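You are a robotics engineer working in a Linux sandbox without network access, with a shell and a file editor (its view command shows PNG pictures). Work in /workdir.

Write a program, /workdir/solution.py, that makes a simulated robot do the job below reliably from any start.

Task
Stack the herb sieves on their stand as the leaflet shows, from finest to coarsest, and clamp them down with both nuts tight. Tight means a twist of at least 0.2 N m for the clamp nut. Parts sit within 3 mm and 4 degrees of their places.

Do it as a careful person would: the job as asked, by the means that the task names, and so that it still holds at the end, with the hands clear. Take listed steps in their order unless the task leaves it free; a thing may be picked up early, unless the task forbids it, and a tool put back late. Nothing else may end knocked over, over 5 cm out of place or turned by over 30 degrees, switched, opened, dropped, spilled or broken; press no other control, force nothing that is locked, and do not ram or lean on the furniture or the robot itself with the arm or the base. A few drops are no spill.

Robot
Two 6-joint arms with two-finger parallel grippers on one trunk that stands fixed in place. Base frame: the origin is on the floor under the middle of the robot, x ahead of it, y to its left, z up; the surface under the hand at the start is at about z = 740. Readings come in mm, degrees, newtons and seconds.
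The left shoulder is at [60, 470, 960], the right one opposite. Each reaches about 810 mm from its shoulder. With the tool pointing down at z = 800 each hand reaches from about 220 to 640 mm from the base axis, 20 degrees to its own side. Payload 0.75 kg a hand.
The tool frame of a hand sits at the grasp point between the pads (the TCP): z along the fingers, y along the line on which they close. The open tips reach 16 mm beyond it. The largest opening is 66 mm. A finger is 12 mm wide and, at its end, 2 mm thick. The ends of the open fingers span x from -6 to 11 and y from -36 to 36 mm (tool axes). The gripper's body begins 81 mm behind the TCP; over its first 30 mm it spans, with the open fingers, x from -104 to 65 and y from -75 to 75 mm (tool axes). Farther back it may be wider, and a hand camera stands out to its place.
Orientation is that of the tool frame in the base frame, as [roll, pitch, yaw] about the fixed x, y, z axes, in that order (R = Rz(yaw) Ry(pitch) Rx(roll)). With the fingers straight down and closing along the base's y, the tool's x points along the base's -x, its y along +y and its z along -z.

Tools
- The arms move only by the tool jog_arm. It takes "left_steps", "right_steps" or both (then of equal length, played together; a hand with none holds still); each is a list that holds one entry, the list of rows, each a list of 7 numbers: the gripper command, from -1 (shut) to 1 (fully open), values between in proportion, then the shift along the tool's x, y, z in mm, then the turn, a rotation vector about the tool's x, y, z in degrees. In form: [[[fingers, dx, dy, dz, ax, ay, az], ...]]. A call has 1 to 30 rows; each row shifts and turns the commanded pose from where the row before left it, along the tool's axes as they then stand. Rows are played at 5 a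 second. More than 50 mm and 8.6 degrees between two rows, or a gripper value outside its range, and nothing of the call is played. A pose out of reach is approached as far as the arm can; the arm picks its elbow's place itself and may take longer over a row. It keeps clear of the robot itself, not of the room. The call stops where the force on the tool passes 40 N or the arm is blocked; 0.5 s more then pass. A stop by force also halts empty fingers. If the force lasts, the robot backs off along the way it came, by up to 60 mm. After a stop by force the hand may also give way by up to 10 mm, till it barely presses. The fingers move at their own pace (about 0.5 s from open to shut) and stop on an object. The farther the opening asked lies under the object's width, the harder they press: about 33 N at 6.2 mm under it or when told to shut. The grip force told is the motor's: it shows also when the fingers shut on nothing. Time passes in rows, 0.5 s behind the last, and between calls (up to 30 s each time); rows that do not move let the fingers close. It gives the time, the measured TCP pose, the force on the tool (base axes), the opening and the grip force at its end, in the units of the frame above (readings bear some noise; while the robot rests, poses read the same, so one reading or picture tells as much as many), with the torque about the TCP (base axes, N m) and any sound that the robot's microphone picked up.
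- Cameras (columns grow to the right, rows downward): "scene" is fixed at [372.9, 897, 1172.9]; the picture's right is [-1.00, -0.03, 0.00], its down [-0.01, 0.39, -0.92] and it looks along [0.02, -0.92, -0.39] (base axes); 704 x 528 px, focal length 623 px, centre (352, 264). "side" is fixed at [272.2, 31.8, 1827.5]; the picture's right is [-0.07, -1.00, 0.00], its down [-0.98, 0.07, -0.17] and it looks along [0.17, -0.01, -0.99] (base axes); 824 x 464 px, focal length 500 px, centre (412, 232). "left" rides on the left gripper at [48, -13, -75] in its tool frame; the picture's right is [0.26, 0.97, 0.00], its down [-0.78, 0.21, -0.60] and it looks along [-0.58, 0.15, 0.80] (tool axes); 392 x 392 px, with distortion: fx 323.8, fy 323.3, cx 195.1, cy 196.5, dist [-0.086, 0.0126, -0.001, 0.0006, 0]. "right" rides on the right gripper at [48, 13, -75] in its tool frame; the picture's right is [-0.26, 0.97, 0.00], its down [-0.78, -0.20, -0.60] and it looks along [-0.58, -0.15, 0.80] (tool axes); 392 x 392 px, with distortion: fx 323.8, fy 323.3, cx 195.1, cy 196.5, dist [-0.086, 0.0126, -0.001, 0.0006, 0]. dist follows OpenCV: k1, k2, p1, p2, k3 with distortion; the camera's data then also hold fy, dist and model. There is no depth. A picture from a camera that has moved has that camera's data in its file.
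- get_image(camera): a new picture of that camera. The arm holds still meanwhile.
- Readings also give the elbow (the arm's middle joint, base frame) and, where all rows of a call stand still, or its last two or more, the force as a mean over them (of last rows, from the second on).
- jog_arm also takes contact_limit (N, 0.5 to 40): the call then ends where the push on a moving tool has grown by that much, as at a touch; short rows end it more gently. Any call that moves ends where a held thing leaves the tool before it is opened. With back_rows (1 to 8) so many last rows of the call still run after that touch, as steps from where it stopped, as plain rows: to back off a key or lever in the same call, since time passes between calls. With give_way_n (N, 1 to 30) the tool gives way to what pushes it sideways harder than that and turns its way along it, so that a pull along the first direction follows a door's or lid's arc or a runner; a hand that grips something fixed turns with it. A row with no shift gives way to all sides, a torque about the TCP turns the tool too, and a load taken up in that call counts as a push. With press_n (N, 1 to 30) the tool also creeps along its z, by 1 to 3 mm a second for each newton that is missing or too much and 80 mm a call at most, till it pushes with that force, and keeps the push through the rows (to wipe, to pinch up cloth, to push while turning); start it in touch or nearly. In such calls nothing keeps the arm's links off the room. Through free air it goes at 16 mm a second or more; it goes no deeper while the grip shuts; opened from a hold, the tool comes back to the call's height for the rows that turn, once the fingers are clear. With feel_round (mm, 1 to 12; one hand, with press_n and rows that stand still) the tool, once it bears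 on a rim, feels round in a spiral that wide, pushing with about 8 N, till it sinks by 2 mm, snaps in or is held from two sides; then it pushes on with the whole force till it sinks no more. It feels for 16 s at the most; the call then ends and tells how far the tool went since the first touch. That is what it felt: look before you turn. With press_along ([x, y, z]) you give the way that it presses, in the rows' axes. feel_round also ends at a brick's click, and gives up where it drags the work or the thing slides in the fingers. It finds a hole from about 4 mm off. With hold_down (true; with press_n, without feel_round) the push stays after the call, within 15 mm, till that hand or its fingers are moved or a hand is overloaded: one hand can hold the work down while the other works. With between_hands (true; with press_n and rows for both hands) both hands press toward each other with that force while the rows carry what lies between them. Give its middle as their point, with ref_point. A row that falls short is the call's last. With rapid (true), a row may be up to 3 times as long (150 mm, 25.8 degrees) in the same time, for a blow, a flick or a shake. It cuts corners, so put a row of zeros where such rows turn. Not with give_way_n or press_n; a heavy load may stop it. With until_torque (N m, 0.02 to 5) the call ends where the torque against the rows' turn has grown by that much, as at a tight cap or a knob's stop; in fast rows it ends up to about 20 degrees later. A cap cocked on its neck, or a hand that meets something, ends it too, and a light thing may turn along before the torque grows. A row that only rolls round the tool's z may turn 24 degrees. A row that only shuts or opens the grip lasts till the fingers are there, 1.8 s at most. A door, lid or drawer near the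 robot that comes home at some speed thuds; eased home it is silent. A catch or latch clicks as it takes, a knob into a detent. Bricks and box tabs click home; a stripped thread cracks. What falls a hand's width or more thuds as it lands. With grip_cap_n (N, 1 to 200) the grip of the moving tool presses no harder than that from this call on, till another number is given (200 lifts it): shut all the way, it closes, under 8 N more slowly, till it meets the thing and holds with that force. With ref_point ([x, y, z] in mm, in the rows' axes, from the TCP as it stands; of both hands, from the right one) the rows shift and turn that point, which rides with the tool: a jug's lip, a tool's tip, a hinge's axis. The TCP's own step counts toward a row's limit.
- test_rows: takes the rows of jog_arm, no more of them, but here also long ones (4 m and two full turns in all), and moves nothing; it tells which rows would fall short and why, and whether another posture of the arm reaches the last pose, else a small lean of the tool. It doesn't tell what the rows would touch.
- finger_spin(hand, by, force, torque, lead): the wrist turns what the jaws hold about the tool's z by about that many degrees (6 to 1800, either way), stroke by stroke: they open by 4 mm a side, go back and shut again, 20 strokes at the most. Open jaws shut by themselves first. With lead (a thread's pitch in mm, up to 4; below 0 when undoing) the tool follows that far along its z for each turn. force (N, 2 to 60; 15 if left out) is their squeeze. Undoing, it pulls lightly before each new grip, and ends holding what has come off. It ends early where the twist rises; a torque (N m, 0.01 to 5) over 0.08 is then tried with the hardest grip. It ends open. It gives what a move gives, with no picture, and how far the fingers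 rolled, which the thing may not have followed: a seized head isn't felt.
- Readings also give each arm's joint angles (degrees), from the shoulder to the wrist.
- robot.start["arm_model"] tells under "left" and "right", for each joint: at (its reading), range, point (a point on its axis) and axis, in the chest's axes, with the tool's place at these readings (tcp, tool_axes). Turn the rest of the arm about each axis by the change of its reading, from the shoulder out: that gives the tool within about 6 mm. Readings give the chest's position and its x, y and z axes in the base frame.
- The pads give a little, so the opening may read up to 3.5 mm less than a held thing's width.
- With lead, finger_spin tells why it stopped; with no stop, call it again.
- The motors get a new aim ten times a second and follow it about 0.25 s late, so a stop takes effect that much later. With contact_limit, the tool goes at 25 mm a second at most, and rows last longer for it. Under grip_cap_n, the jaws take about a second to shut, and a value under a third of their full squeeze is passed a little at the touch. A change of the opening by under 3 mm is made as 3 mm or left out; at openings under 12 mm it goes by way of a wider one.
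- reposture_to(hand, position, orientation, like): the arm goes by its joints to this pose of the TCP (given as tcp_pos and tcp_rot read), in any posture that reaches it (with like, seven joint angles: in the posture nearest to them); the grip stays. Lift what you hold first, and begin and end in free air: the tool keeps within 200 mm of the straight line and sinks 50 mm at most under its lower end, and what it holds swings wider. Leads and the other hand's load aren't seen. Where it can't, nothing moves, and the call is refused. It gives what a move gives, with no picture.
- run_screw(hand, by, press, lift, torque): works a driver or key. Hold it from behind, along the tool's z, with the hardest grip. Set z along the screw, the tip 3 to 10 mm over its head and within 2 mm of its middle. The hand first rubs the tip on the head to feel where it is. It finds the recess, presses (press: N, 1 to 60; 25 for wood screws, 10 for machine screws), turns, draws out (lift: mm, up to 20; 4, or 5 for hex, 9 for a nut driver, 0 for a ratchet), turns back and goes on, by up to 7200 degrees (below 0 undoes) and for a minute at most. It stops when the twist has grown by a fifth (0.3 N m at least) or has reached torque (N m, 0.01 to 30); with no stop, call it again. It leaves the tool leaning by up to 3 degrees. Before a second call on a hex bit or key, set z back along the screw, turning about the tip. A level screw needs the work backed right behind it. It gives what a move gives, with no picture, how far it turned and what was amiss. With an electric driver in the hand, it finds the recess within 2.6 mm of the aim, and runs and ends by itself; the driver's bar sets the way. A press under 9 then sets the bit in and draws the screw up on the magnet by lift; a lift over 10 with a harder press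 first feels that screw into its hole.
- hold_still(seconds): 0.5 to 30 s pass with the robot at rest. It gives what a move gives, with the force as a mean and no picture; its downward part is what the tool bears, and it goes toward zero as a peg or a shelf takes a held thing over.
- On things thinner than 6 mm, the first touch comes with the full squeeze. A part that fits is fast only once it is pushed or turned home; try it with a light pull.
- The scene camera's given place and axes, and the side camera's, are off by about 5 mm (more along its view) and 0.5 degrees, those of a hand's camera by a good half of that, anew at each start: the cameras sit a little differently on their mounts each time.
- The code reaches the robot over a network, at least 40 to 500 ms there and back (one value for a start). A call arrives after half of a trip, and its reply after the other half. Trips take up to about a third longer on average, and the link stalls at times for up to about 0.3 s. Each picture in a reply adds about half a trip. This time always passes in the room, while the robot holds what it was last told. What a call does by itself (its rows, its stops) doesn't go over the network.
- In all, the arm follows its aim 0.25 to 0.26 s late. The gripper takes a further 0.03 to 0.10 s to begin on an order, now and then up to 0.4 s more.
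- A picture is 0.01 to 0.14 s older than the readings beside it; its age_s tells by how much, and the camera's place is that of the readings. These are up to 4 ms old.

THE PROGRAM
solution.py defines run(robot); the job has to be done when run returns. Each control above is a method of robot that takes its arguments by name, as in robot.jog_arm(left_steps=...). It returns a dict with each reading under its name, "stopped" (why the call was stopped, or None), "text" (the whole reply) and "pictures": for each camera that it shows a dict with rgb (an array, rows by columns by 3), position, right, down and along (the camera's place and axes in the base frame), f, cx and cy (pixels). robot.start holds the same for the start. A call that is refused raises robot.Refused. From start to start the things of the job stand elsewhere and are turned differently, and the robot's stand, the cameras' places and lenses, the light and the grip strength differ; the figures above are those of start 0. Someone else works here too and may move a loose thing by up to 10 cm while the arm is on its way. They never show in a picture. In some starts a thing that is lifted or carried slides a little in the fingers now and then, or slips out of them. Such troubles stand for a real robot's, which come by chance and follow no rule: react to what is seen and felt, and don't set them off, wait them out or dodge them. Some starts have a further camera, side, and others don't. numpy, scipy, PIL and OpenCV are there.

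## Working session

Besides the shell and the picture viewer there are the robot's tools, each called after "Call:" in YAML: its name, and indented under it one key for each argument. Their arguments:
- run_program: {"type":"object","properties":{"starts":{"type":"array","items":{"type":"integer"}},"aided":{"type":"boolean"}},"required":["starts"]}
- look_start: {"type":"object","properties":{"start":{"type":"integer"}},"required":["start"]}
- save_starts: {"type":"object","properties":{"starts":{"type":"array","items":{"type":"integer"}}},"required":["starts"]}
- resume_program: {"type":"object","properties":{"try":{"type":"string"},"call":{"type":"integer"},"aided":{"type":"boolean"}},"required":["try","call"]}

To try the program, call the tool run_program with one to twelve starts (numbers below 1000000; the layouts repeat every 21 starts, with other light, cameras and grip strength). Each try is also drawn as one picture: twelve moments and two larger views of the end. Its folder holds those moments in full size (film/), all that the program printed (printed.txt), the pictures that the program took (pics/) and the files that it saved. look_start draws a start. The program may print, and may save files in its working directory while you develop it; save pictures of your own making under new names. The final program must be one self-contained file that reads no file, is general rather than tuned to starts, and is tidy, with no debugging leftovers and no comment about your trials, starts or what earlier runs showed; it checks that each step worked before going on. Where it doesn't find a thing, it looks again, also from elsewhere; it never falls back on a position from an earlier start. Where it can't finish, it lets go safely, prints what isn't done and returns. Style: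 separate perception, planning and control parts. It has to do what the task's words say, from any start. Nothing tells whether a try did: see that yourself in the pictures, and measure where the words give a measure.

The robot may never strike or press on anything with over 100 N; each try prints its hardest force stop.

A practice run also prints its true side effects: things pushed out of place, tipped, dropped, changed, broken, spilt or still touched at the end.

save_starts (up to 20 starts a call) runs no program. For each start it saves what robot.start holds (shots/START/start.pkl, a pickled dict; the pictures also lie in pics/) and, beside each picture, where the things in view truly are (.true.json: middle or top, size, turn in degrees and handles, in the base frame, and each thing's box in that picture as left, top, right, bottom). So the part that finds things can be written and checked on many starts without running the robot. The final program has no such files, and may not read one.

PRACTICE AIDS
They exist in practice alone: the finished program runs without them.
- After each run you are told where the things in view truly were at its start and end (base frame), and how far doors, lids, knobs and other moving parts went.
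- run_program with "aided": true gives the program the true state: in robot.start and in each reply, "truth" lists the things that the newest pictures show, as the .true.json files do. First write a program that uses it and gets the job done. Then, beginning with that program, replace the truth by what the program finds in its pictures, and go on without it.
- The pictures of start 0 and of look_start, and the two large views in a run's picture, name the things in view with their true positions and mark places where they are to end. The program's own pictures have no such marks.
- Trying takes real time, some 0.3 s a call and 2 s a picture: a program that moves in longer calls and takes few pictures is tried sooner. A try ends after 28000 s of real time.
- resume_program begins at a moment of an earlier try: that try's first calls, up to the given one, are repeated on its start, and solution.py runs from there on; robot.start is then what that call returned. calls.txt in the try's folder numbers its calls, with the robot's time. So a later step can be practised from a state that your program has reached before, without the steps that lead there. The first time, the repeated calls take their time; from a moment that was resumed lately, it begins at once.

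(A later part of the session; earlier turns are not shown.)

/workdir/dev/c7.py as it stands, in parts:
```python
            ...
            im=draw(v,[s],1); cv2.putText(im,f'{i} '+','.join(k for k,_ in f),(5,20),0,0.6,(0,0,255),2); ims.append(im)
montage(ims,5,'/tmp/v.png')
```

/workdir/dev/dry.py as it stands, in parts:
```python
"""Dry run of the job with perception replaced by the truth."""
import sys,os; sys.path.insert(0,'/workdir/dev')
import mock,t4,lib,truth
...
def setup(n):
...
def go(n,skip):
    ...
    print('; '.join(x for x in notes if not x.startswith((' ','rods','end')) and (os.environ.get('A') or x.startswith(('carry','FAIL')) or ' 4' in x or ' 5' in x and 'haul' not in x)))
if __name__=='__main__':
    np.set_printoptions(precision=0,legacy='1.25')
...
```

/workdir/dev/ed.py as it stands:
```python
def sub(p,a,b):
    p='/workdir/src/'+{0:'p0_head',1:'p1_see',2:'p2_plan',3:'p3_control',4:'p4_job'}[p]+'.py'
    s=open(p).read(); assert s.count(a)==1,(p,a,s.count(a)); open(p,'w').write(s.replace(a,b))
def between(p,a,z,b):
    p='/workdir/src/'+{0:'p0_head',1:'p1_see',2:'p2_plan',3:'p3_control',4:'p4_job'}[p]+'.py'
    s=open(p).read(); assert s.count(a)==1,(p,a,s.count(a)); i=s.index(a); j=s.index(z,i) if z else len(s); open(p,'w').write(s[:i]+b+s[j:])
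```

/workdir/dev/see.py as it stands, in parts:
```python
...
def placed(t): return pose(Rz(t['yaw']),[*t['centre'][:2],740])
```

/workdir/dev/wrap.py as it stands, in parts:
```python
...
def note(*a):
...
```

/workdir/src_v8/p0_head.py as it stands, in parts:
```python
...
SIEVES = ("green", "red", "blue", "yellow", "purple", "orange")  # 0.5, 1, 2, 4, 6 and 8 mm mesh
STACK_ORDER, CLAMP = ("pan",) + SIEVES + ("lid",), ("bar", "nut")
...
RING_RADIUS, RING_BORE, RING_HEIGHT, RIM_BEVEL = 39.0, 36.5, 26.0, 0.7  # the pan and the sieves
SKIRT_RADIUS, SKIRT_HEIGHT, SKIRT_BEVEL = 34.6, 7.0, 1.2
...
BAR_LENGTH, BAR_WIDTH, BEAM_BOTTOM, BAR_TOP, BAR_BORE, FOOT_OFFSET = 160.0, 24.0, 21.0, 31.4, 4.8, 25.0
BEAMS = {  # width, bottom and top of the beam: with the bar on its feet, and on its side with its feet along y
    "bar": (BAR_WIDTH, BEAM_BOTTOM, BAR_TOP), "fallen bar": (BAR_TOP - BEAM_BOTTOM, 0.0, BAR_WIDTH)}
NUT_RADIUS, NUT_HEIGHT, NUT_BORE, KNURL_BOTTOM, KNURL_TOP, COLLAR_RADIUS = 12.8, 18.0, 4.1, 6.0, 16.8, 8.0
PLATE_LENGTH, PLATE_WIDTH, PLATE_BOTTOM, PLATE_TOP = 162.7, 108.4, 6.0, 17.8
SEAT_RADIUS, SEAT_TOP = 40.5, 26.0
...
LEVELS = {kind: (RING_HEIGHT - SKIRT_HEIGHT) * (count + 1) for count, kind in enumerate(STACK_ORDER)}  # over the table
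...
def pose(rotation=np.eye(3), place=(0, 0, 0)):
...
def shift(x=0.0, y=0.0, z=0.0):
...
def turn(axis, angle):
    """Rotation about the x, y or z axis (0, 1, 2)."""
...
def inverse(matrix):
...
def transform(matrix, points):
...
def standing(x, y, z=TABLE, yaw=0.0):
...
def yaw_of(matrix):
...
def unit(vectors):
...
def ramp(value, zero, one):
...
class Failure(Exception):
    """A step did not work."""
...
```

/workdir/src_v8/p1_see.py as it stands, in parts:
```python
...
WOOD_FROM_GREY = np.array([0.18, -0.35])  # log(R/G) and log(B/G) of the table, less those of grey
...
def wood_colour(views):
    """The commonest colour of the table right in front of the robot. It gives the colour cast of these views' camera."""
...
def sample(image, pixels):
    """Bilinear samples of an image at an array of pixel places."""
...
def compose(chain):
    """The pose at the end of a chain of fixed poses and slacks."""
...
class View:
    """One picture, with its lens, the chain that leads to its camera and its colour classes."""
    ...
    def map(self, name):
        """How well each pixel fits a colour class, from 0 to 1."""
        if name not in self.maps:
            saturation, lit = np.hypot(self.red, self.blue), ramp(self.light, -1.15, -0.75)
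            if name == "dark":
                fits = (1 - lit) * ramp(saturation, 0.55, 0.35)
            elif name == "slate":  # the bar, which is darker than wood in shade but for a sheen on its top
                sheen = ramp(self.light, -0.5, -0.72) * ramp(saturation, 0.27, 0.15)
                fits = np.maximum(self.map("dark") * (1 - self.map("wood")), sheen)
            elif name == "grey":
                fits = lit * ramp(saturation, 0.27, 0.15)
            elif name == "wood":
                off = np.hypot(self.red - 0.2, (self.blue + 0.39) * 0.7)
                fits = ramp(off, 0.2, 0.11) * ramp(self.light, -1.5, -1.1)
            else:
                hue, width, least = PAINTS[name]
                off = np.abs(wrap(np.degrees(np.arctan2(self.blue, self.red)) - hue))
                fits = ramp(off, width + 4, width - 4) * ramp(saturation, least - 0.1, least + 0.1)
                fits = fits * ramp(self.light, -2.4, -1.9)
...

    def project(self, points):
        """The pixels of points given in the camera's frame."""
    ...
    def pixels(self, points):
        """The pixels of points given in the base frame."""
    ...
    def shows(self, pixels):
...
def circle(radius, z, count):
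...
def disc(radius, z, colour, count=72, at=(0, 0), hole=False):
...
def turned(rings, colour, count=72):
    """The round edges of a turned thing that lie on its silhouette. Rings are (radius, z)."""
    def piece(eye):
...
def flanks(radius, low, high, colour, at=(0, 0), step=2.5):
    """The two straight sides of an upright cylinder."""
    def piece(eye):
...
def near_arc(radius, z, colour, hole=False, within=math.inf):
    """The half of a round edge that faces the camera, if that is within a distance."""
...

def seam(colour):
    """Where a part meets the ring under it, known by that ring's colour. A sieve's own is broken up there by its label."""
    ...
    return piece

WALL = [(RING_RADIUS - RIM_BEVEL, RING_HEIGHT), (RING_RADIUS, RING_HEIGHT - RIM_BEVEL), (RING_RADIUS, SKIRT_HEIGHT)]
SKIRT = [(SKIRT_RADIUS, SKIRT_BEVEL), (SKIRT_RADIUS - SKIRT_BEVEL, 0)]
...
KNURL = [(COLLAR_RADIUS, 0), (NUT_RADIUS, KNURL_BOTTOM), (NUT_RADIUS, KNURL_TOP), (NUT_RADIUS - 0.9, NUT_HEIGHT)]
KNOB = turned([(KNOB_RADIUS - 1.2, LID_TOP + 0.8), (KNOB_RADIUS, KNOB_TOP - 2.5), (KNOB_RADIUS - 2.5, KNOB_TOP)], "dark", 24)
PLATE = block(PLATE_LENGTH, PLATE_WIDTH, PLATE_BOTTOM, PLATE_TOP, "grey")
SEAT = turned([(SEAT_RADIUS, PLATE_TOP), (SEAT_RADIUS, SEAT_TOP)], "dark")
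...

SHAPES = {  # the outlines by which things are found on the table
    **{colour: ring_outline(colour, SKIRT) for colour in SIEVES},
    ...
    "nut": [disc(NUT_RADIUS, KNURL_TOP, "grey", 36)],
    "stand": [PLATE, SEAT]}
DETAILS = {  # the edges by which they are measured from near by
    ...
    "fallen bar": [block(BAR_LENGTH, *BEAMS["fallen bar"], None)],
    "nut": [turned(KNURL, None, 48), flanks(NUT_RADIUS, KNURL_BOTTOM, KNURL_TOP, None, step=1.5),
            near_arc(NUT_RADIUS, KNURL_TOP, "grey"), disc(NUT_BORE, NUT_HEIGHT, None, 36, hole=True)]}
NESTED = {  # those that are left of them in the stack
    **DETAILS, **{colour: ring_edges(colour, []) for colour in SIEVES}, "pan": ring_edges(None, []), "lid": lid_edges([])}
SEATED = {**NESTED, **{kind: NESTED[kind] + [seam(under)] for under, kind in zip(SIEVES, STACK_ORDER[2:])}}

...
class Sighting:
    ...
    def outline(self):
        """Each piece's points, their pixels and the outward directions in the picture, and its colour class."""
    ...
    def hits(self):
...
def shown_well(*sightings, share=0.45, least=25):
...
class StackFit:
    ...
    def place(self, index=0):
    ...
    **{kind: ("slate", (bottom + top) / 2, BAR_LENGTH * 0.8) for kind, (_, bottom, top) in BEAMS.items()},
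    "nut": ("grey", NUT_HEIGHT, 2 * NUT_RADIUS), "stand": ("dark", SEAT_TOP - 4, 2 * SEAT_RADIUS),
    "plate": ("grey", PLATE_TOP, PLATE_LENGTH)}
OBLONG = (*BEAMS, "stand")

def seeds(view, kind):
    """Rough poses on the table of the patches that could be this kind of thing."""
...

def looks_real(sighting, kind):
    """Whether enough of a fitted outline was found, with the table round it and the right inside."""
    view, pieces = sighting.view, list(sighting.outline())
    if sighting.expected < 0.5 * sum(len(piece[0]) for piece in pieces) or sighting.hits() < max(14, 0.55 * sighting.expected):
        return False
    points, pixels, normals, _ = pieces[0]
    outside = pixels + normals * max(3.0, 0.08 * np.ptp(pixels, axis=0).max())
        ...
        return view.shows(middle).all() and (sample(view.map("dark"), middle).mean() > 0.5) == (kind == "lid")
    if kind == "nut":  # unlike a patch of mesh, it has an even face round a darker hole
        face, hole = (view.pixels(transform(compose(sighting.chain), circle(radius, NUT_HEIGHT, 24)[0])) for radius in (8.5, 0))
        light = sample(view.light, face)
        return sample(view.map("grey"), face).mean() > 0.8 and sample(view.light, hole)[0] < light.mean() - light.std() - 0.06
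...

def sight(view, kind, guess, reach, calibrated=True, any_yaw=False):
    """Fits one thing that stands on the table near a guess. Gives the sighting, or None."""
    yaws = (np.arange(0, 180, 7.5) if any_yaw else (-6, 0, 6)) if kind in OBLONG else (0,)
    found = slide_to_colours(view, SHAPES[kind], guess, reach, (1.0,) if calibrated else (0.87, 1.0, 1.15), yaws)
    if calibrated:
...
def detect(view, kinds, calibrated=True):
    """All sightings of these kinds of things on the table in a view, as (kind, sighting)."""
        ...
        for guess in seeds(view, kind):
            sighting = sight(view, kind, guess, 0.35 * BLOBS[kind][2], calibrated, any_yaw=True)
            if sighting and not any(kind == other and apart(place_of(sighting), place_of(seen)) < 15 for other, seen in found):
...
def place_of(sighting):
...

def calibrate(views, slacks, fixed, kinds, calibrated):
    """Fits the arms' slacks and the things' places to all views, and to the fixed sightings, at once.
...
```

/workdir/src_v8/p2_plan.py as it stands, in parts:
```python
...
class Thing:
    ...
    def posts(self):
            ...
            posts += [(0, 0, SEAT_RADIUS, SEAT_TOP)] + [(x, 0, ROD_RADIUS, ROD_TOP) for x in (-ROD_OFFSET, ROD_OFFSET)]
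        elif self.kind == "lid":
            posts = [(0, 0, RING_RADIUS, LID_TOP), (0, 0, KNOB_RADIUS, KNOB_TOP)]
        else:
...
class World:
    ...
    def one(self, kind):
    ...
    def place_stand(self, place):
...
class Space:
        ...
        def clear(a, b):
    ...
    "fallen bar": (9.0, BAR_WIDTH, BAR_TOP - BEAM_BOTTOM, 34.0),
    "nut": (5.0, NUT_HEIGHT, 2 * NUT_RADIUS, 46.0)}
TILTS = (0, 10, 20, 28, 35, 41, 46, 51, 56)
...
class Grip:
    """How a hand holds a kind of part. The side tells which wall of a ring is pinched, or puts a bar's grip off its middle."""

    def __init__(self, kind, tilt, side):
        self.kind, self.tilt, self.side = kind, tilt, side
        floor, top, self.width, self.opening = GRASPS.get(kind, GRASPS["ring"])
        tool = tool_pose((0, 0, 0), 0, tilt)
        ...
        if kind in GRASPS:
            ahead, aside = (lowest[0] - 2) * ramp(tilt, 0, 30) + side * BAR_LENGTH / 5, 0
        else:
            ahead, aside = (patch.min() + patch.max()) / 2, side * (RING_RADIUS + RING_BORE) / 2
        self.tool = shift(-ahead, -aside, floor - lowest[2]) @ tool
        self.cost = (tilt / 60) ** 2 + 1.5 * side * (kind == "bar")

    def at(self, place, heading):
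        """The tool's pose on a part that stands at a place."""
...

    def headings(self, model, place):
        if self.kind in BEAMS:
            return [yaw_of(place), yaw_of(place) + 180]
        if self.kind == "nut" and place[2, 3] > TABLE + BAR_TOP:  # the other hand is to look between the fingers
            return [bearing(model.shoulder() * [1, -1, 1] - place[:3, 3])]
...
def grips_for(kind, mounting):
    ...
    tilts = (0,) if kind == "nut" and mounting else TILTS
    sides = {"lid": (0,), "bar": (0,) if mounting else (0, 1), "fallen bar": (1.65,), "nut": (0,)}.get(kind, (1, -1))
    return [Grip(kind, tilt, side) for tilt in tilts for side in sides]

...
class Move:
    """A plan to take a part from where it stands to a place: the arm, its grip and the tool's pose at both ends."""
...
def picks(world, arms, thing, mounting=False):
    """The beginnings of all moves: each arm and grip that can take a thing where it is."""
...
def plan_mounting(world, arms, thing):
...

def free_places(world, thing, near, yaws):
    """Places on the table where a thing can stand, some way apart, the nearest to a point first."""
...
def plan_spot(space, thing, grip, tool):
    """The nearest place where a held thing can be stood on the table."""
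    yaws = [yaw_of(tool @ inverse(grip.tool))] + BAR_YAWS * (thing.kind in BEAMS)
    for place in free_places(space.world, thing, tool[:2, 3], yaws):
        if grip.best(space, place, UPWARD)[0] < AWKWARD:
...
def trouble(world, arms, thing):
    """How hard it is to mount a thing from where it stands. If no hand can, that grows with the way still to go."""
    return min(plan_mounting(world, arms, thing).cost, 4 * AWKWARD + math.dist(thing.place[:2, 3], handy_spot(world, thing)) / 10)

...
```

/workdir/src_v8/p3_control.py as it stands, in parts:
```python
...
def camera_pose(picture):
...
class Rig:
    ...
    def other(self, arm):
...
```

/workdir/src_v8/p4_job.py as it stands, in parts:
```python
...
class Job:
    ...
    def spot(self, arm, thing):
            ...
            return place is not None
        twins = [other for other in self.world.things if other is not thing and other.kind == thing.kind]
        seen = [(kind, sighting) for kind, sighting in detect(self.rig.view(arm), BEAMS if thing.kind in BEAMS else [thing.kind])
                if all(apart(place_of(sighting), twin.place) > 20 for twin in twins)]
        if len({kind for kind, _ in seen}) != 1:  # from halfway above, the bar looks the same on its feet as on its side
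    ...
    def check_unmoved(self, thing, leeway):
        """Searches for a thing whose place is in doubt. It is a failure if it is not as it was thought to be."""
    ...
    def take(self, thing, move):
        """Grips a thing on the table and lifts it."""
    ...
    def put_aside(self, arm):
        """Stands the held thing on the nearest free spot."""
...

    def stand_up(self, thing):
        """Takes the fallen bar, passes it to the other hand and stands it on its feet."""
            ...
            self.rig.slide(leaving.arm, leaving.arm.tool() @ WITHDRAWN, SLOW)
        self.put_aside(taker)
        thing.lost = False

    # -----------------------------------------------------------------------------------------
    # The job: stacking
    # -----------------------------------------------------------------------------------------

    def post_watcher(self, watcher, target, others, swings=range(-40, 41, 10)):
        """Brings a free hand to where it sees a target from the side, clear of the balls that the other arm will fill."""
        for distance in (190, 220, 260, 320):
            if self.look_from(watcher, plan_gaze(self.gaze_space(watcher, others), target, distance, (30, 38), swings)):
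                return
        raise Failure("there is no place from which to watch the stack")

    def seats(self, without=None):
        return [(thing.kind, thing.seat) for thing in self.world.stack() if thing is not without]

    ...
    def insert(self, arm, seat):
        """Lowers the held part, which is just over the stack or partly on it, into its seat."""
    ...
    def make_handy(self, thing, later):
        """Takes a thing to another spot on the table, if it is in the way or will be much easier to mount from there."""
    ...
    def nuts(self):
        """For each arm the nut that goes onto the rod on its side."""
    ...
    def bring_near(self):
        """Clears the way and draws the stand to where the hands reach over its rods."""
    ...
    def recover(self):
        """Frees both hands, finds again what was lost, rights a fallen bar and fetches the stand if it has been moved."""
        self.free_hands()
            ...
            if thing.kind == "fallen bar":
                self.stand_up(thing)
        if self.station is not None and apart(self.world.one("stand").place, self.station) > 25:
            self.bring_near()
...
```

```bash
cd /workdir/dev; cat > /tmp/e.py <<'P'
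import sys; sys.path.insert(0,'/workdir/dev')
from ed import *
sub(0,'''PLATE_LENGTH, PLATE_WIDTH, PLATE_BOTTOM''','''POSTURES = (("bar", "fallen bar"), ("nut", "fallen nut"))  # a fallen nut lies with its collar along x
PLATE_LENGTH, PLATE_WIDTH, PLATE_BOTTOM''')
sub(1,'''WALL = [(RING_RADIUS - RIM''','''def placed(matrix, piece):
    """A piece of outline that is given in another frame."""
    def moved(eye):
        points, tangents, out, colour = piece(transform(inverse(matrix), eye))
        return transform(matrix, points), tangents @ matrix[:3, :3].T, out @ matrix[:3, :3].T, colour
    return moved


LYING = shift(x=12.5, z=NUT_RADIUS) @ turn(1, -90)  # the nut's frame in that of the fallen nut
WALL = [(RING_RADIUS - RIM''')
sub(1,'''SHAPES = {  # the outlines''','''def nut_outline(colour):
    return [turned(KNURL, colour, 48), flanks(NUT_RADIUS, KNURL_BOTTOM, KNURL_TOP, colour, step=1.5)]


SHAPES = {  # the outlines''')
sub(1,'''    "stand": [PLATE, SEAT]}''','''    "fallen nut": [placed(LYING, piece) for piece in nut_outline("metal")],
    "stand": [PLATE, SEAT]}''')
sub(1,'''    "nut": [turned(KNURL, None, 48), flanks(NUT_RADIUS, KNURL_BOTTOM, KNURL_TOP, None, step=1.5),
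            near_arc(NUT_RADIUS, KNURL_TOP, "grey"), disc(NUT_BORE, NUT_HEIGHT, None, 36, hole=True)]}''',
'''    "nut": nut_outline(None) + [near_arc(NUT_RADIUS, KNURL_TOP, "grey"), disc(NUT_BORE, NUT_HEIGHT, None, 36, hole=True)],
    "fallen nut": [placed(LYING, piece) for piece in nut_outline(None)]}''')
sub(1,'''            elif name == "wood":''','''            elif name == "metal":  # grey, however dark
                fits = ramp(saturation, 0.36, 0.24)
            elif name == "wood":''')
sub(1,'''"nut": ("grey", NUT_HEIGHT, 2 * NUT_RADIUS), "stand": ("dark", SEAT_TOP - 4, 2 * SEAT_RADIUS),
    "plate"''','''"nut": ("grey", NUT_HEIGHT, 2 * NUT_RADIUS), "fallen nut": ("grey", NUT_RADIUS, 2 * NUT_RADIUS),
    "stand": ("dark", SEAT_TOP - 4, 2 * SEAT_RADIUS), "plate"''')
P
python3 /tmp/e.py
cat > n5.py <<'P'
from lib import *
def load(f):
    p=json.load(open(f[:-3]+'json')); p['rgb']=cv2.imread(f)[...,::-1].copy(); return p
def mk(f,wood):
    p=load(f); side=1 if 'left' in f else -1
    R=np.array([[0.26*side,0.97,0],[-0.78,0.21*side,-0.6],[-0.58,0.15*side,0.8]]).T; u,_,v=np.linalg.svd(R); m=pose(u@v,[48,-13*side,-75])
    return View(p,wood,[camera_pose(p)@inverse(m)],[m],66)
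def views(run,files):
    out=[]
    for side in ('left','right'):
        early=sorted(glob.glob(f'/workdir/runs/{run}/pics/0[0-2]*_{side}.png'))[1:8]
        wood=wood_colour([mk(f,WOOD_FROM_GREY) for f in early])
        out+=[(os.path.basename(f),mk(f,wood)) for f in files if side in f]
    return out
if __name__=='__main__':
    fs=[f for f in sorted(glob.glob('/workdir/runs/048_start139/pics/*.png')) if 590<int(os.path.basename(f)[:3])<655]
    tiles=[]
    for n,v in views('048_start139',fs):
        for g in seeds(v,'fallen nut'):
            if math.dist(g[:2,3],(541,181))<60:
                u=v.pixels(transform(g,(0,0,12.8))); M=np.array([[5,0,100-5*u[0]],[0,5,100-5*u[1]]])
                w=lambda im:cv2.warpAffine(im,M,(200,200),flags=cv2.INTER_CUBIC)
                t=np.vstack([w(v.rgb[...,::-1]),w(np.dstack([v.map('metal'),v.map('grey'),v.map('wood')])*255).clip(0,255).astype(np.uint8)])
                cv2.putText(t,n[:5],(2,14),0,.5,(255,255,255)); tiles.append(t)
    tiles=tiles[:16]; tiles+=[0*tiles[0]]*(-len(tiles)%8)
    cv2.imwrite('/tmp/v.png',np.vstack([np.hstack(tiles[i:i+8]) for i in range(0,len(tiles),8)]))
P
python3 n5.py
```

```text
(no output)
```

View /tmp/v.png

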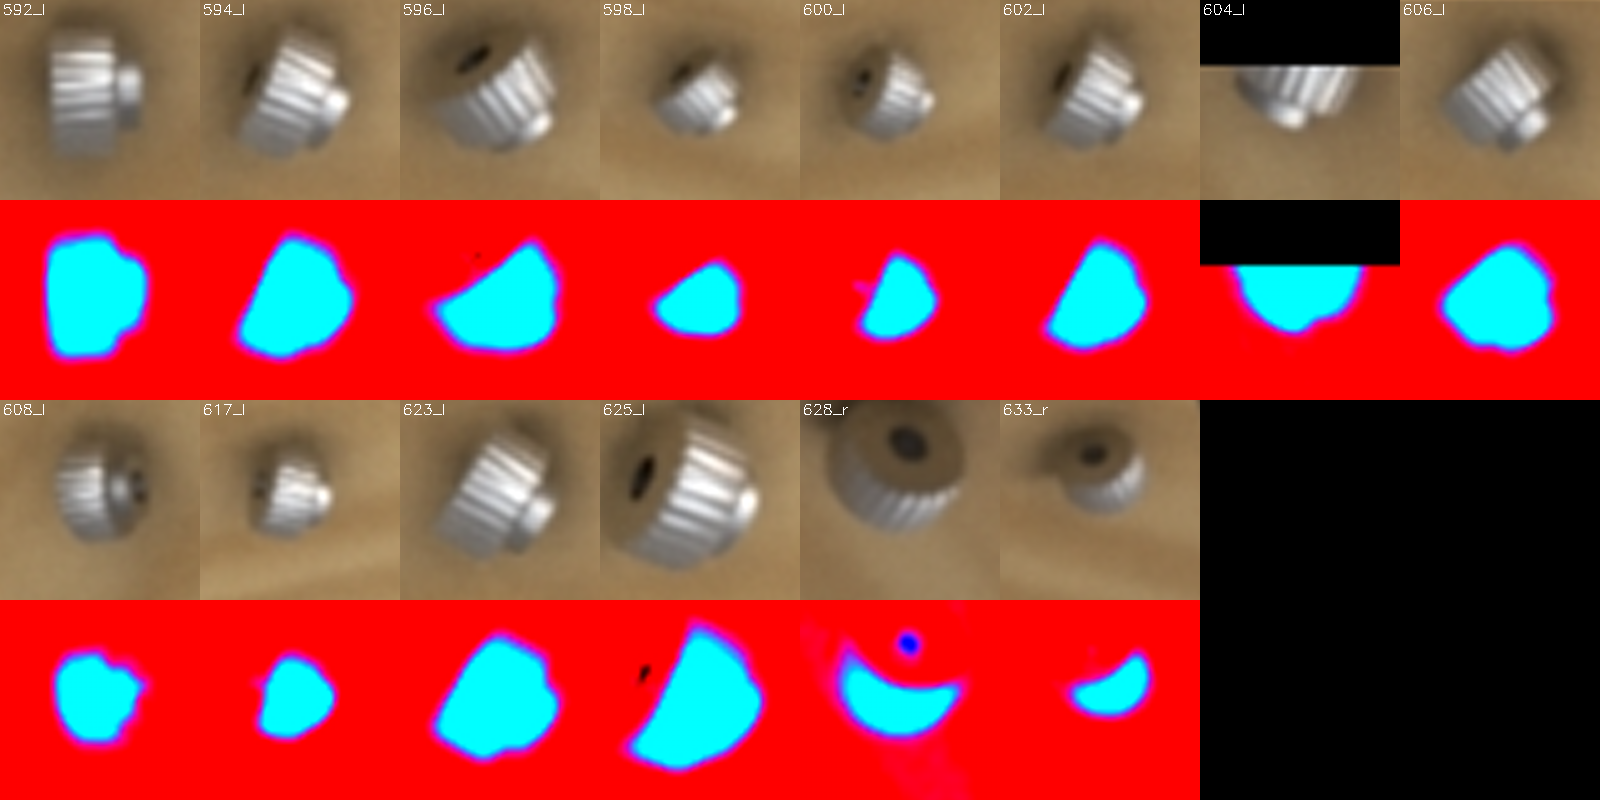

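```bash
cd /workdir/dev; cat > /tmp/e.py <<'P'
import sys; sys.path.insert(0,'/workdir/dev')
from ed import *
sub(1,'''            elif name == "metal":  # grey, however dark
                fits = ramp(saturation, 0.36, 0.24)
''','')
between(1,'def seam(colour):','def placed(','''def band_edge(radius, z, way, colour):
    """The near half of the upper (way 1) or lower (way -1) edge of a round band of one colour."""
    arc = near_arc(radius, z, colour)

    def piece(eye):
        points, tangents, _, _ = arc(eye)
        return points, tangents, np.tile([0.0, 0.0, way], (len(points), 1)), colour
    return piece


''')
sub(1,'''SEATED = {**NESTED, **{kind: NESTED[kind] + [seam(under)] for under, kind in zip(SIEVES, STACK_ORDER[2:])}}''',
'''SEATED = {  # where a part meets the ring under it shows by that ring's colour; a sieve's own is broken up by its label
    **NESTED, **{kind: NESTED[kind] + [band_edge(RING_RADIUS, SKIRT_HEIGHT, 1, under)]
                 for under, kind in zip(SIEVES, STACK_ORDER[2:])}}''')
between(1,'def nut_outline(colour):','SHAPES = {','')
sub(1,'''    "fallen nut": [placed(LYING, piece) for piece in nut_outline("metal")],''','''    "fallen nut": [placed(LYING, piece) for piece in NUT_SIDE],''')
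between(1,'''    "nut": nut_outline(None)''','NESTED = {','''    "nut": [turned(KNURL, None, 48), flanks(NUT_RADIUS, KNURL_BOTTOM, KNURL_TOP, None, step=1.5),
            near_arc(NUT_RADIUS, KNURL_TOP, "grey"), disc(NUT_BORE, NUT_HEIGHT, None, 36, hole=True)]}
''')
sub(1,'''KNOB = turned(''','''NUT_SIDE = [  # what looks grey of a fallen nut, whose ends mirror the table
    band_edge(NUT_RADIUS, NUT_HEIGHT - 0.4, 1, "grey"), band_edge(NUT_RADIUS, KNURL_BOTTOM, -1, "grey"),
    band_edge(COLLAR_RADIUS, 0, -1, "grey"), flanks(NUT_RADIUS, KNURL_BOTTOM, KNURL_TOP, "grey", step=0.7)]
KNOB = turned(''')
sub(1,'''def looks_real(sighting, kind):''','''def collar_shows(sighting):
    """Whether a fallen nut's knurl and collar are grey, and nothing is at its other end or far beside them."""
    def grey(*points):
        pixels = view.pixels(transform(place_of(sighting) @ LYING, points))
        return np.where(view.shows(pixels), sample(view.map("grey"), pixels), 0.5)

    view, knurl = sighting.view, (KNURL_BOTTOM + KNURL_TOP) / 2
    inside = grey((NUT_RADIUS, 0, knurl), (10, 8, knurl), (10, -8, knurl), (COLLAR_RADIUS, 0, 2.5))
    return inside.min() > 0.6 and grey((COLLAR_RADIUS, 0, NUT_HEIGHT + 4), (8, 13, 0), (8, -13, 0)).max() < 0.4


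def looks_real(sighting, kind):''')
sub(1,'''    view, pieces = sighting.view, list(sighting.outline())
''','''    view, pieces = sighting.view, list(sighting.outline())
    if kind == "fallen nut":
        return shown_well(sighting, share=0.5) and collar_shows(sighting)
''')
sub(1,'''    yaws = (np.arange(0, 180, 7.5) if any_yaw else (-6, 0, 6)) if kind in OBLONG else (0,)
''','''    yaws = np.arange(0, 360 if kind == "fallen nut" else 180, 7.5) if kind in OBLONG else (0,)
''')
sub(1,'def sight(view, kind, guess, reach, calibrated=True, any_yaw=False):','def sight(view, kind, guess, reach, calibrated):')
sub(1,'calibrated, any_yaw=True)','calibrated)')
sub(1,'OBLONG = (*BEAMS, "stand")','OBLONG = (*BEAMS, "fallen nut", "stand")')
P
python3 /tmp/e.py; grep -n "sight(\|any_yaw\|OBLONG\|seam" ../src/*.py
cat > n6.py <<'P'
from n5 import *
fs=[f for f in sorted(glob.glob('/workdir/runs/048_start139/pics/*.png')) if 576<int(os.path.basename(f)[:3])<660]
tiles=[]; import lib
for n,v in views('048_start139',fs):
    real=lib.looks_real; lib.looks_real=lambda *a:True
    ss=detect(v,['fallen nut']); lib.looks_real=real
    for k,s in ss:
        g=place_of(s); ok=real(s,k); print(n,g[:3,3].round(),round(yaw_of(g)),s.hits(),s.expected,ok,collar_shows(s))
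        if ok or math.dist(g[:2,3],(541,181))<60:
            u=v.pixels(transform(g,(0,0,12.8))); M=np.array([[5,0,100-5*u[0]],[0,5,100-5*u[1]]])
            t=cv2.warpAffine(v.rgb[...,::-1],M,(200,200),flags=cv2.INTER_CUBIC)
            for _,uv,_,_ in s.outline():
                for p in uv: cv2.circle(t,tuple(int(x) for x in M@[*p,1]),1,(255,255,0) if ok else (0,0,255),-1)
            cv2.putText(t,n[:5],(2,14),0,.5,(255,255,255)); tiles.append(t)
tiles=tiles[:32]; tiles+=[0*tiles[0]]*(-len(tiles)%8)
cv2.imwrite('/tmp/v.png',np.vstack([np.hstack(tiles[i:i+8]) for i in range(0,len(tiles),8)]))
P
python3 n6.py
```

```text
../src/p1_see.py:549:OBLONG = (*BEAMS, "fallen nut", "stand")
../src/p1_see.py:644:def sight(view, kind, guess, reach, calibrated):
../src/p1_see.py:646:    yaws = np.arange(0, 360 if kind == "fallen nut" else 180, 7.5) if kind in OBLONG else (0,)
../src/p1_see.py:654:        slack = Slack(25, 25, *loose, 8 * (kind in OBLONG))
../src/p1_see.py:667:            sighting = sight(view, kind, guess, 0.35 * BLOBS[kind][2], calibrated)
../src/p1_see.py:731:            chain = [level(place_of(group[0])), Slack(300, 300, 0, 0, 0, 30 * (kind in OBLONG))]
../src/p1_see.py:734:                sighting.points = transform(turn(2, turned_by - wrap(turned_by, 180) * (kind in OBLONG)), sighting.points)
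../src/p4_job.py:157:        slack = Slack(3, 3, 0.7, 0.3, 0.3, 2 * (thing.kind in OBLONG))
577_left.png [338. 104. 740.] 68 31 83 False False
577_left.png [518. 192. 740.] 19 86 171 True True
577_left.png [ 551. -220.  740.] -108 62 172 False False
577_left.png [ 855. -151.  740.] -15 88 171 False False
577_left.png [ 813. -221.  740.] -17 92 171 False False
580_left.png [526. 191. 740.] -5 82 171 False False
580_left.png [ 843. -210.  740.] -6 101 171 False False
580_left.png [ 894. -132.  740.] -7 75 171 False True
583_left.png [526. 192. 741.] 34 59 168 False False
592_left.png [529. 182. 740.] 41 121 171 True True
592_left.png [ 551. -214.  740.] -116 38 172 False True
592_left.png [ 852. -160.  740.] -18 92 172 False False
594_left.png [534. 180. 740.] 40 117 171 True True
594_left.png [ 833. -212.  740.] -9 83 172 False False
594_left.png [ 881. -138.  740.] -9 85 171 False False
594_left.png [ 887. -247.  740.] 117 56 156 False False
596_left.png [411.  86. 740.] -9 26 75 False False
596_left.png [541. 180. 740.] 39 122 170 True True
598_left.png [531. 172. 740.] 39 118 171 False False
600_left.png [396. -15. 740.] -59 56 171 False False
600_left.png [472.  -1. 740.] 53 90 172 False False
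600_left.png [544. 172. 740.] 40 114 172 False False
602_left.png [402.  10. 740.] -176 17 20 False False
602_left.png [539. 187. 740.] 40 116 171 False False
602_left.png [ 819. -169.  740.] -8 81 171 False False
602_left.png [ 862. -101.  740.] 3 44 171 False False
604_left.png [537. 189. 740.] 42 61 85 False False
606_left.png [520. 191. 740.] 41 111 172 True True
608_left.png [519. 189. 740.] -121 60 171 False False
608_left.png [905. 291. 740.] 175 22 27 False False
608_left.png [ 544. -206.  740.] -121 86 174 False False
615_left.png [393. -39. 740.] -64 69 170 False True
615_left.png [371. -93. 740.] -31 88 171 False False
615_left.png [ 443. -142.  740.] -14 85 172 False False
615_left.png [ 469. -139.  740.] 1 80 171 False False
615_left.png [ 530. -113.  740.] -86 103 171 False False
617_left.png [524. 168. 740.] 35 101 171 False False
623_left.png [528. 181. 739.] 39 123 171 False False
625_left.png [398. -29. 740.] -28 40 83 False False
625_left.png [543. 179. 740.] 39 117 171 False False
625_left.png [ 896. -232.  740.] -7 101 171 False False
625_left.png [ 980. -162.  740.] -10 93 171 False False
628_right.png [548. 183. 740.] 40 100 171 True True
631_right.png [ 348. -546.  740.] 102 36 83 False False
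631_right.png [ 563. -254.  740.] 4 108 172 False False
631_right.png [822. -74. 740.] 31 56 151 False False
631_right.png [862. -62. 740.] 8 69 125 False False
631_right.png [ 831. -257.  740.] 26 66 171 False False
631_right.png [ 868. -154.  740.] 12 90 172 True True
633_right.png [359.   7. 740.] -60 56 171 False False
633_right.png [377.  -3. 740.] 13 61 172 False False
633_right.png [390.  41. 740.] -110 61 152 False False
633_right.png [449.   2. 740.] -56 65 172 False True
633_right.png [523. 164. 740.] 30 74 112 False False
633_right.png [812. -97. 740.] -3 72 171 False True
635_right.png [441. 137. 740.] -60 31 53 False False
635_right.png [ 564. -252.  740.] -10 99 171 False False
635_right.png [823. -63. 740.] -10 54 171 False True
635_right.png [867. -56. 740.] 1 93 172 False False
635_right.png [ 870. -157.  740.] 11 92 172 True True
635_right.png [863.  53. 740.] 23 57 172 False False
637_right.png [ 574. -243.  740.] -35 86 171 False False
639_right.png [ 580. -248.  740.] 26 108 172 False False
639_right.png [ 855. -227.  740.] 21 98 171 False False
641_right.png [ 609. -234.  740.] 75 108 171 False False
641_right.png [955.  27. 740.] 17 85 174 False True
648_right.png [418. -13. 740.] 49 66 171 False False
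648_right.png [402.  60. 740.] 16 72 171 False False
648_right.png [437.  23. 740.] 47 79 171 False False
648_right.png [392. 112. 740.] 31 66 171 False False
648_right.png [612. 296. 740.] 25 50 172 False False
648_right.png [615. 333. 740.] 19 51 174 False False
648_right.png [631. 402. 740.] 142 65 92 False False
650_right.png [ 552. -276.  740.] -8 86 171 False False
652_right.png [ 587. -266.  740.] 43 100 171 False False
656_right.png [ 583. -255.  740.] 17 95 171 False False
656_right.png [873. -32. 740.] -6 81 172 False False
656_right.png [ 874. -253.  740.] -2 86 171 False False
656_right.png [929.  -6. 740.] 5 82 170 False False
656_right.png [ 924. -138.  740.] -4 63 170 False False
658_right.png [ 572. -263.  740.] 16 33 55 False False
658_right.png [888. -80. 740.] -23 65 171 False False
658_right.png [959. -67. 740.] -24 79 172 False False
658_right.png [961.  58. 740.] 11 64 171 False False
```

View /tmp/v.png

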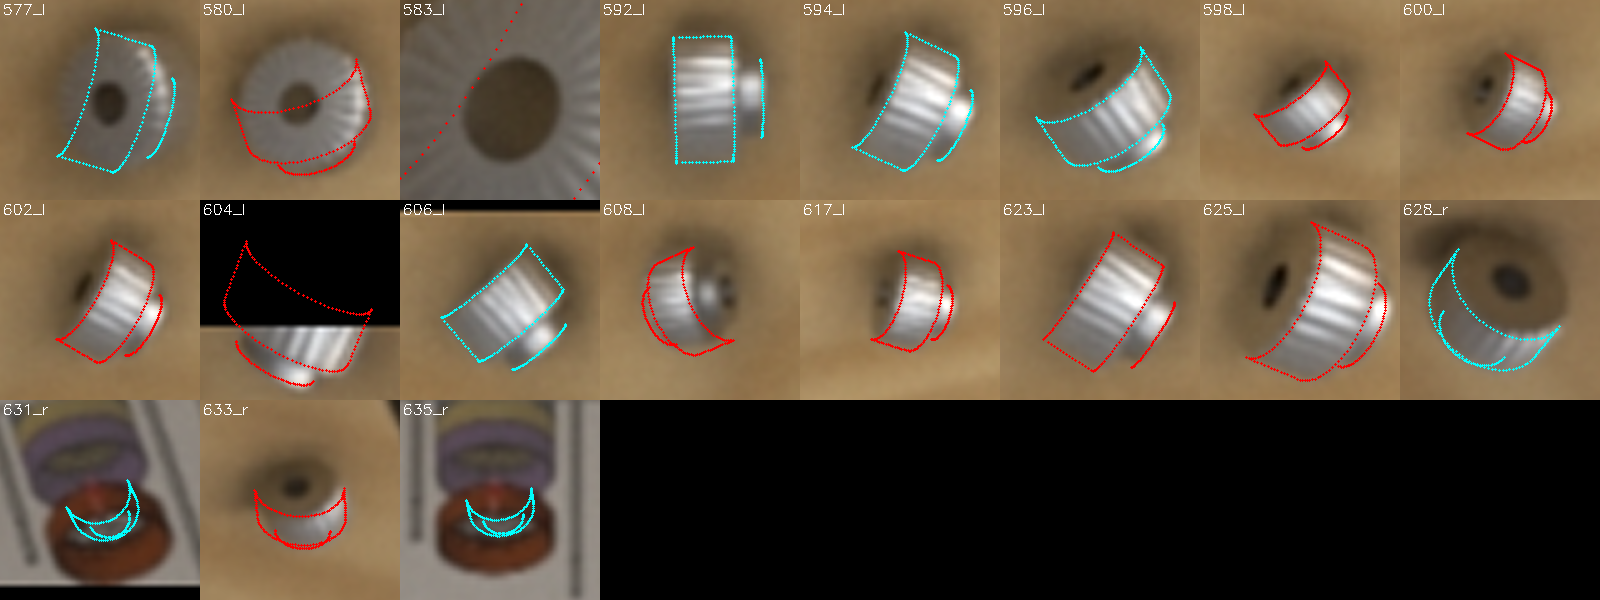

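```bash
cd /workdir/dev; cat > /tmp/e.py <<'P'
import sys; sys.path.insert(0,'/workdir/dev')
from ed import *
between(1,'def collar_shows(sighting):','def looks_real','''def collar_shows(sighting):
    """Whether a fallen nut is seen from its side and amid wood, with its knurl and collar grey and nothing at its other end."""
    view, nut = sighting.view, place_of(sighting) @ LYING
    pixels = view.pixels(transform(nut, [(12, 0, 12), (10, 8, 12), (10, -8, 12), (6.5, 0, 3), (8, 0, NUT_HEIGHT + 4)]))
    *inside, beyond = sample(view.map("grey"), pixels)
    middle = (inverse(compose(view.chain)) @ nut @ shift(z=NUT_HEIGHT / 2))[:3]
    around = view.project(middle[:, 3] + circle(1.6 * NUT_RADIUS, 0, 24)[0])
    from_side = abs(unit(middle[:, 3]) @ middle[:, 2]) < 0.65
    return from_side and min(inside) > 0.6 and beyond < 0.4 and (sample(view.map("wood"), around) * view.shows(around)).mean() > 0.7


''')
sub(1,'shown_well(sighting, share=0.5) and collar_shows','shown_well(sighting, share=0.62, least=80) and collar_shows')
# planning
sub(2,'''    if kind == "nut":
        return np.array([(0, 0, 9, 13.0)])
''','''    if kind in ("nut", "fallen nut"):
        return np.array([(0, 0, 9 if kind == "nut" else NUT_RADIUS, 13.0)])
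''')
sub(2,'''        elif self.kind == "lid":
            posts''','''        elif self.kind == "fallen nut":
            posts = [(0, 0, NUT_RADIUS + 2, 2 * NUT_RADIUS)]
        elif self.kind == "lid":
            posts''')
sub(2,'''    "nut": (5.0, NUT_HEIGHT, 2 * NUT_RADIUS, 46.0)}''','''    "nut": (5.0, NUT_HEIGHT, 2 * NUT_RADIUS, 46.0),
    "fallen nut": (5.5, 2 * NUT_RADIUS, 2 * NUT_RADIUS, 50.0)}''')
sub(2,'''    """How a hand holds a kind of part. The side tells which wall of a ring is pinched, or puts a bar's grip off its middle."""
''','''    """How a hand holds a kind of part.

    The side tells which wall of a ring is pinched, puts a bar's grip off its middle, or comes at a fallen nut from its collar.
    """
''')
sub(2,'''side * BAR_LENGTH / 5, 0''','''side * BAR_LENGTH / 5 * (kind in BEAMS), 0''')
sub(2,'''        self.tool = shift(-ahead, -aside, floor - lowest[2]) @ tool
''','''        self.tool = turn(2, 180 * side * (kind == "fallen nut")) @ shift(-ahead, -aside, floor - lowest[2]) @ tool
''')
sub(2,'''    def headings(self, model, place):
        if self.kind in BEAMS:
            return [yaw_of(place), yaw_of(place) + 180]
''','''    def righted(self):
        """The same hold on a fallen nut, once the wrist has rolled it upright."""
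        grip = Grip("nut", self.tilt - 90, 0)
        grip.tool = inverse(LYING) @ self.tool
        return grip

    def headings(self, model, place):
        if self.kind in OBLONG:
            return [yaw_of(place)] + [yaw_of(place) + 180] * (self.kind in BEAMS)
        if self.tilt < 0:
            return np.arange(0, 360, 8)
''')
sub(2,'''    sides = {"lid": (0,), "bar": (0,) if mounting else (0, 1), "fallen bar": (1.65,), "nut": (0,)}.get(kind, (1, -1))
    return [Grip(kind, tilt, side) for tilt in tilts for side in sides]''','''    sides = {"lid": (0,), "bar": (0,) if mounting else (0, 1), "fallen bar": (1.65,), "nut": (0,), "fallen nut": (0, 1)}
    return [Grip(kind, tilt, side) for tilt in tilts for side in sides.get(kind, (1, -1))]''')
sub(2,'''def free_places(''','''def plan_righting(world, arms, nut):
    """The easiest way to take a fallen nut from its top, and so aslant that a roll of the wrist can stand it on the table."""
    moves = [move for move in picks(world, arms, nut) if move.grip.tilt > 50 and not move.grip.side]
    return min(moves + [Move(math.inf)], key=lambda move: move.cost)


def free_places(''')
sub(2,'''    """How hard it is to mount a thing from where it stands. If no hand can, that grows with the way still to go."""
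    return min(plan_mounting(world, arms, thing).cost,''','''    """How hard it is to mount or right a thing from where it is. If no hand can, that grows with the way still to go."""
    plan = plan_righting if thing.kind == "fallen nut" else plan_mounting
    return min(plan(world, arms, thing).cost,''')
# job
sub(4,'''        twins = [other for other in self.world.things if other is not thing and other.kind == thing.kind]
        seen = [(kind, sighting) for kind, sighting in detect(self.rig.view(arm), BEAMS if thing.kind in BEAMS else [thing.kind])
''','''        kinds = next((kinds for kinds in POSTURES if thing.kind in kinds), [thing.kind])
        twins = [other for other in self.world.things if other is not thing and other.kind in kinds]
        seen = [(kind, sighting) for kind, sighting in detect(self.rig.view(arm), kinds)
''')
sub(4,'''* (thing.kind in BEAMS)
        tool = grip.at(''','''* (thing.kind in OBLONG)
        tool = grip.at(''')
sub(4,'def stand_up(self, thing):','def right_bar(self, thing):')
sub(4,'''        self.put_aside(taker)
        thing.lost = False
''','''        self.put_aside(taker)
        thing.lost = False

    def right_nut(self, thing):
        """Takes a fallen nut aslant, rolls the wrist over and stands the nut on its collar. It is turned first, if need be."""
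        self.make_handy(thing, self.world)
        move = plan_righting(self.world, self.arms, thing)
        if move.cost == math.inf:
            raise Failure("no hand can stand the fallen nut up")
        note("righting", move.arm.name, move.grip.tilt, move.cost, thing.place[:2, 3], yaw_of(thing.place))
        self.take(thing, move)
        thing.kind, thing.lost, self.held[move.arm] = "nut", True, (thing, move.grip.righted())
        self.put_aside(move.arm)
        self.check_unmoved(thing, 15)
        thing.lost = False
''')
sub(4,'''                self.stand_up(thing)
''','''                self.right_bar(thing)
            elif thing.kind == "fallen nut":
                self.right_nut(thing)
''')
sub(4,'rights a fallen bar and fetches','rights what has fallen and fetches')
P
python3 /tmp/e.py; python3 n6.py | awk '$(NF-1)=="True" || $NF=="True"'
cat > n7.py <<'P'
import dry,time
from lib import *
np.set_printoptions(precision=0,legacy='1.25')
for n in map(int,sys.argv[2:]):
  for which,yaw in ((0,40),(1,170),(0,-100),(1,70)):
    job,calls,notes=dry.setup(n); w=job.world; job.rig.robot.Refused=KeyboardInterrupt
    job.search=lambda t:None
    job.nuts()
    if sys.argv[1]=='late':
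        for k in STACK_ORDER+('bar',): w.one(k).seat=shift(z=LEVELS[k])
        w.place_stand(w.one('stand').place)
        job.bring_near()
    nut=list(job.nuts().values())[which]
    nut.kind='fallen nut'; nut.place=standing(*nut.place[:2,3],yaw=yaw); was=nut.place
    grasp=job.grasp
    def g(arm,thing,grip,tool): job._w=grip.width; grasp(arm,thing,grip,tool)
    job.grasp=g
    t=time.process_time(); notes.clear(); calls[:]=0,0
    try: job.recover(); out='ok'
    except Failure as f: out='FAIL '+str(f)
    print(n,was[:2,3],round(yaw_of(was)),out,notes,'->',nut.place[:2,3],calls,round(time.process_time()-t),flush=True)
P
(timeout 170 python3 n7.py late 13 5 > /tmp/a.txt 2>&1 &) ; timeout 170 python3 n7.py early 3 8; sleep 3; cat /tmp/a.txt
```

```text
592_left.png [529. 182. 740.] 41 121 171 True True
594_left.png [534. 180. 740.] 40 117 171 True True
596_left.png [541. 180. 740.] 39 122 170 True True
606_left.png [520. 191. 740.] 41 111 172 True True
3 [372. 287.] 40 FAIL no hand can stand the fallen nut up ['carry fallen nut left 0 [400. 200.]'] -> [400. 200.] [13, 85] 8
3 [ 284. -270.] 170 ok ['carry fallen nut right 10 [ 462. -130.]', 'righting right 51 2.9939796562496674 [ 460. -130.] 0.0'] -> [ 450. -130.] [26, 209] 2
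3 [372. 287.] -100 FAIL no hand can stand the fallen nut up [] -> [372. 287.] [0, 0] 3
3 [ 284. -270.] 70 FAIL no hand can stand the fallen nut up [] -> [ 284. -270.] [0, 0] 3
8 [405.  91.] 40 ok ['righting left 51 2.183036866416008 [405.  91.] 40.0'] -> [400.  90.] [12, 100] 0
8 [ 524. -423.] 170 ok ['carry fallen nut right 0 [370.   0.]', 'carry fallen nut left 10 [462. 100.]', 'righting left 51 2.794527718806733 [460. 100.] 0.0'] -> [450. 100.] [43, 323] 4
8 [405.  91.] -100 ok ['carry fallen nut left 0 [450. 110.]', 'righting left 51 2.872853421306619 [450. 110.] 0.0'] -> [440. 110.] [28, 188] 2
8 [ 524. -423.] 70 ok ['righting right 51 2.5558711402930747 [ 524. -423.] 70.0'] -> [ 520. -430.] [12, 96] 0
13 [541. 195.] 40 ok ['carry fallen nut left 0 [520. 200.]', 'righting left 51 3.4216490285847794 [520. 200.] 0.0'] -> [510. 200.] [28, 186] 3
13 [ 600. -256.] 170 ok ['carry fallen nut right 10 [ 468. -210.]', 'righting right 51 3.6190959225316703 [ 470. -210.] 2.250141874437439e-30'] -> [ 460. -210.] [29, 227] 3
13 [541. 195.] -100 ok ['righting left 51 2.238115531737864 [541. 195.] -100.0'] -> [540. 200.] [12, 88] 0
13 [ 600. -256.] 70 ok ['righting right 51 2.4680582562748925 [ 600. -256.] 70.0'] -> [ 600. -260.] [12, 89] 0
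```

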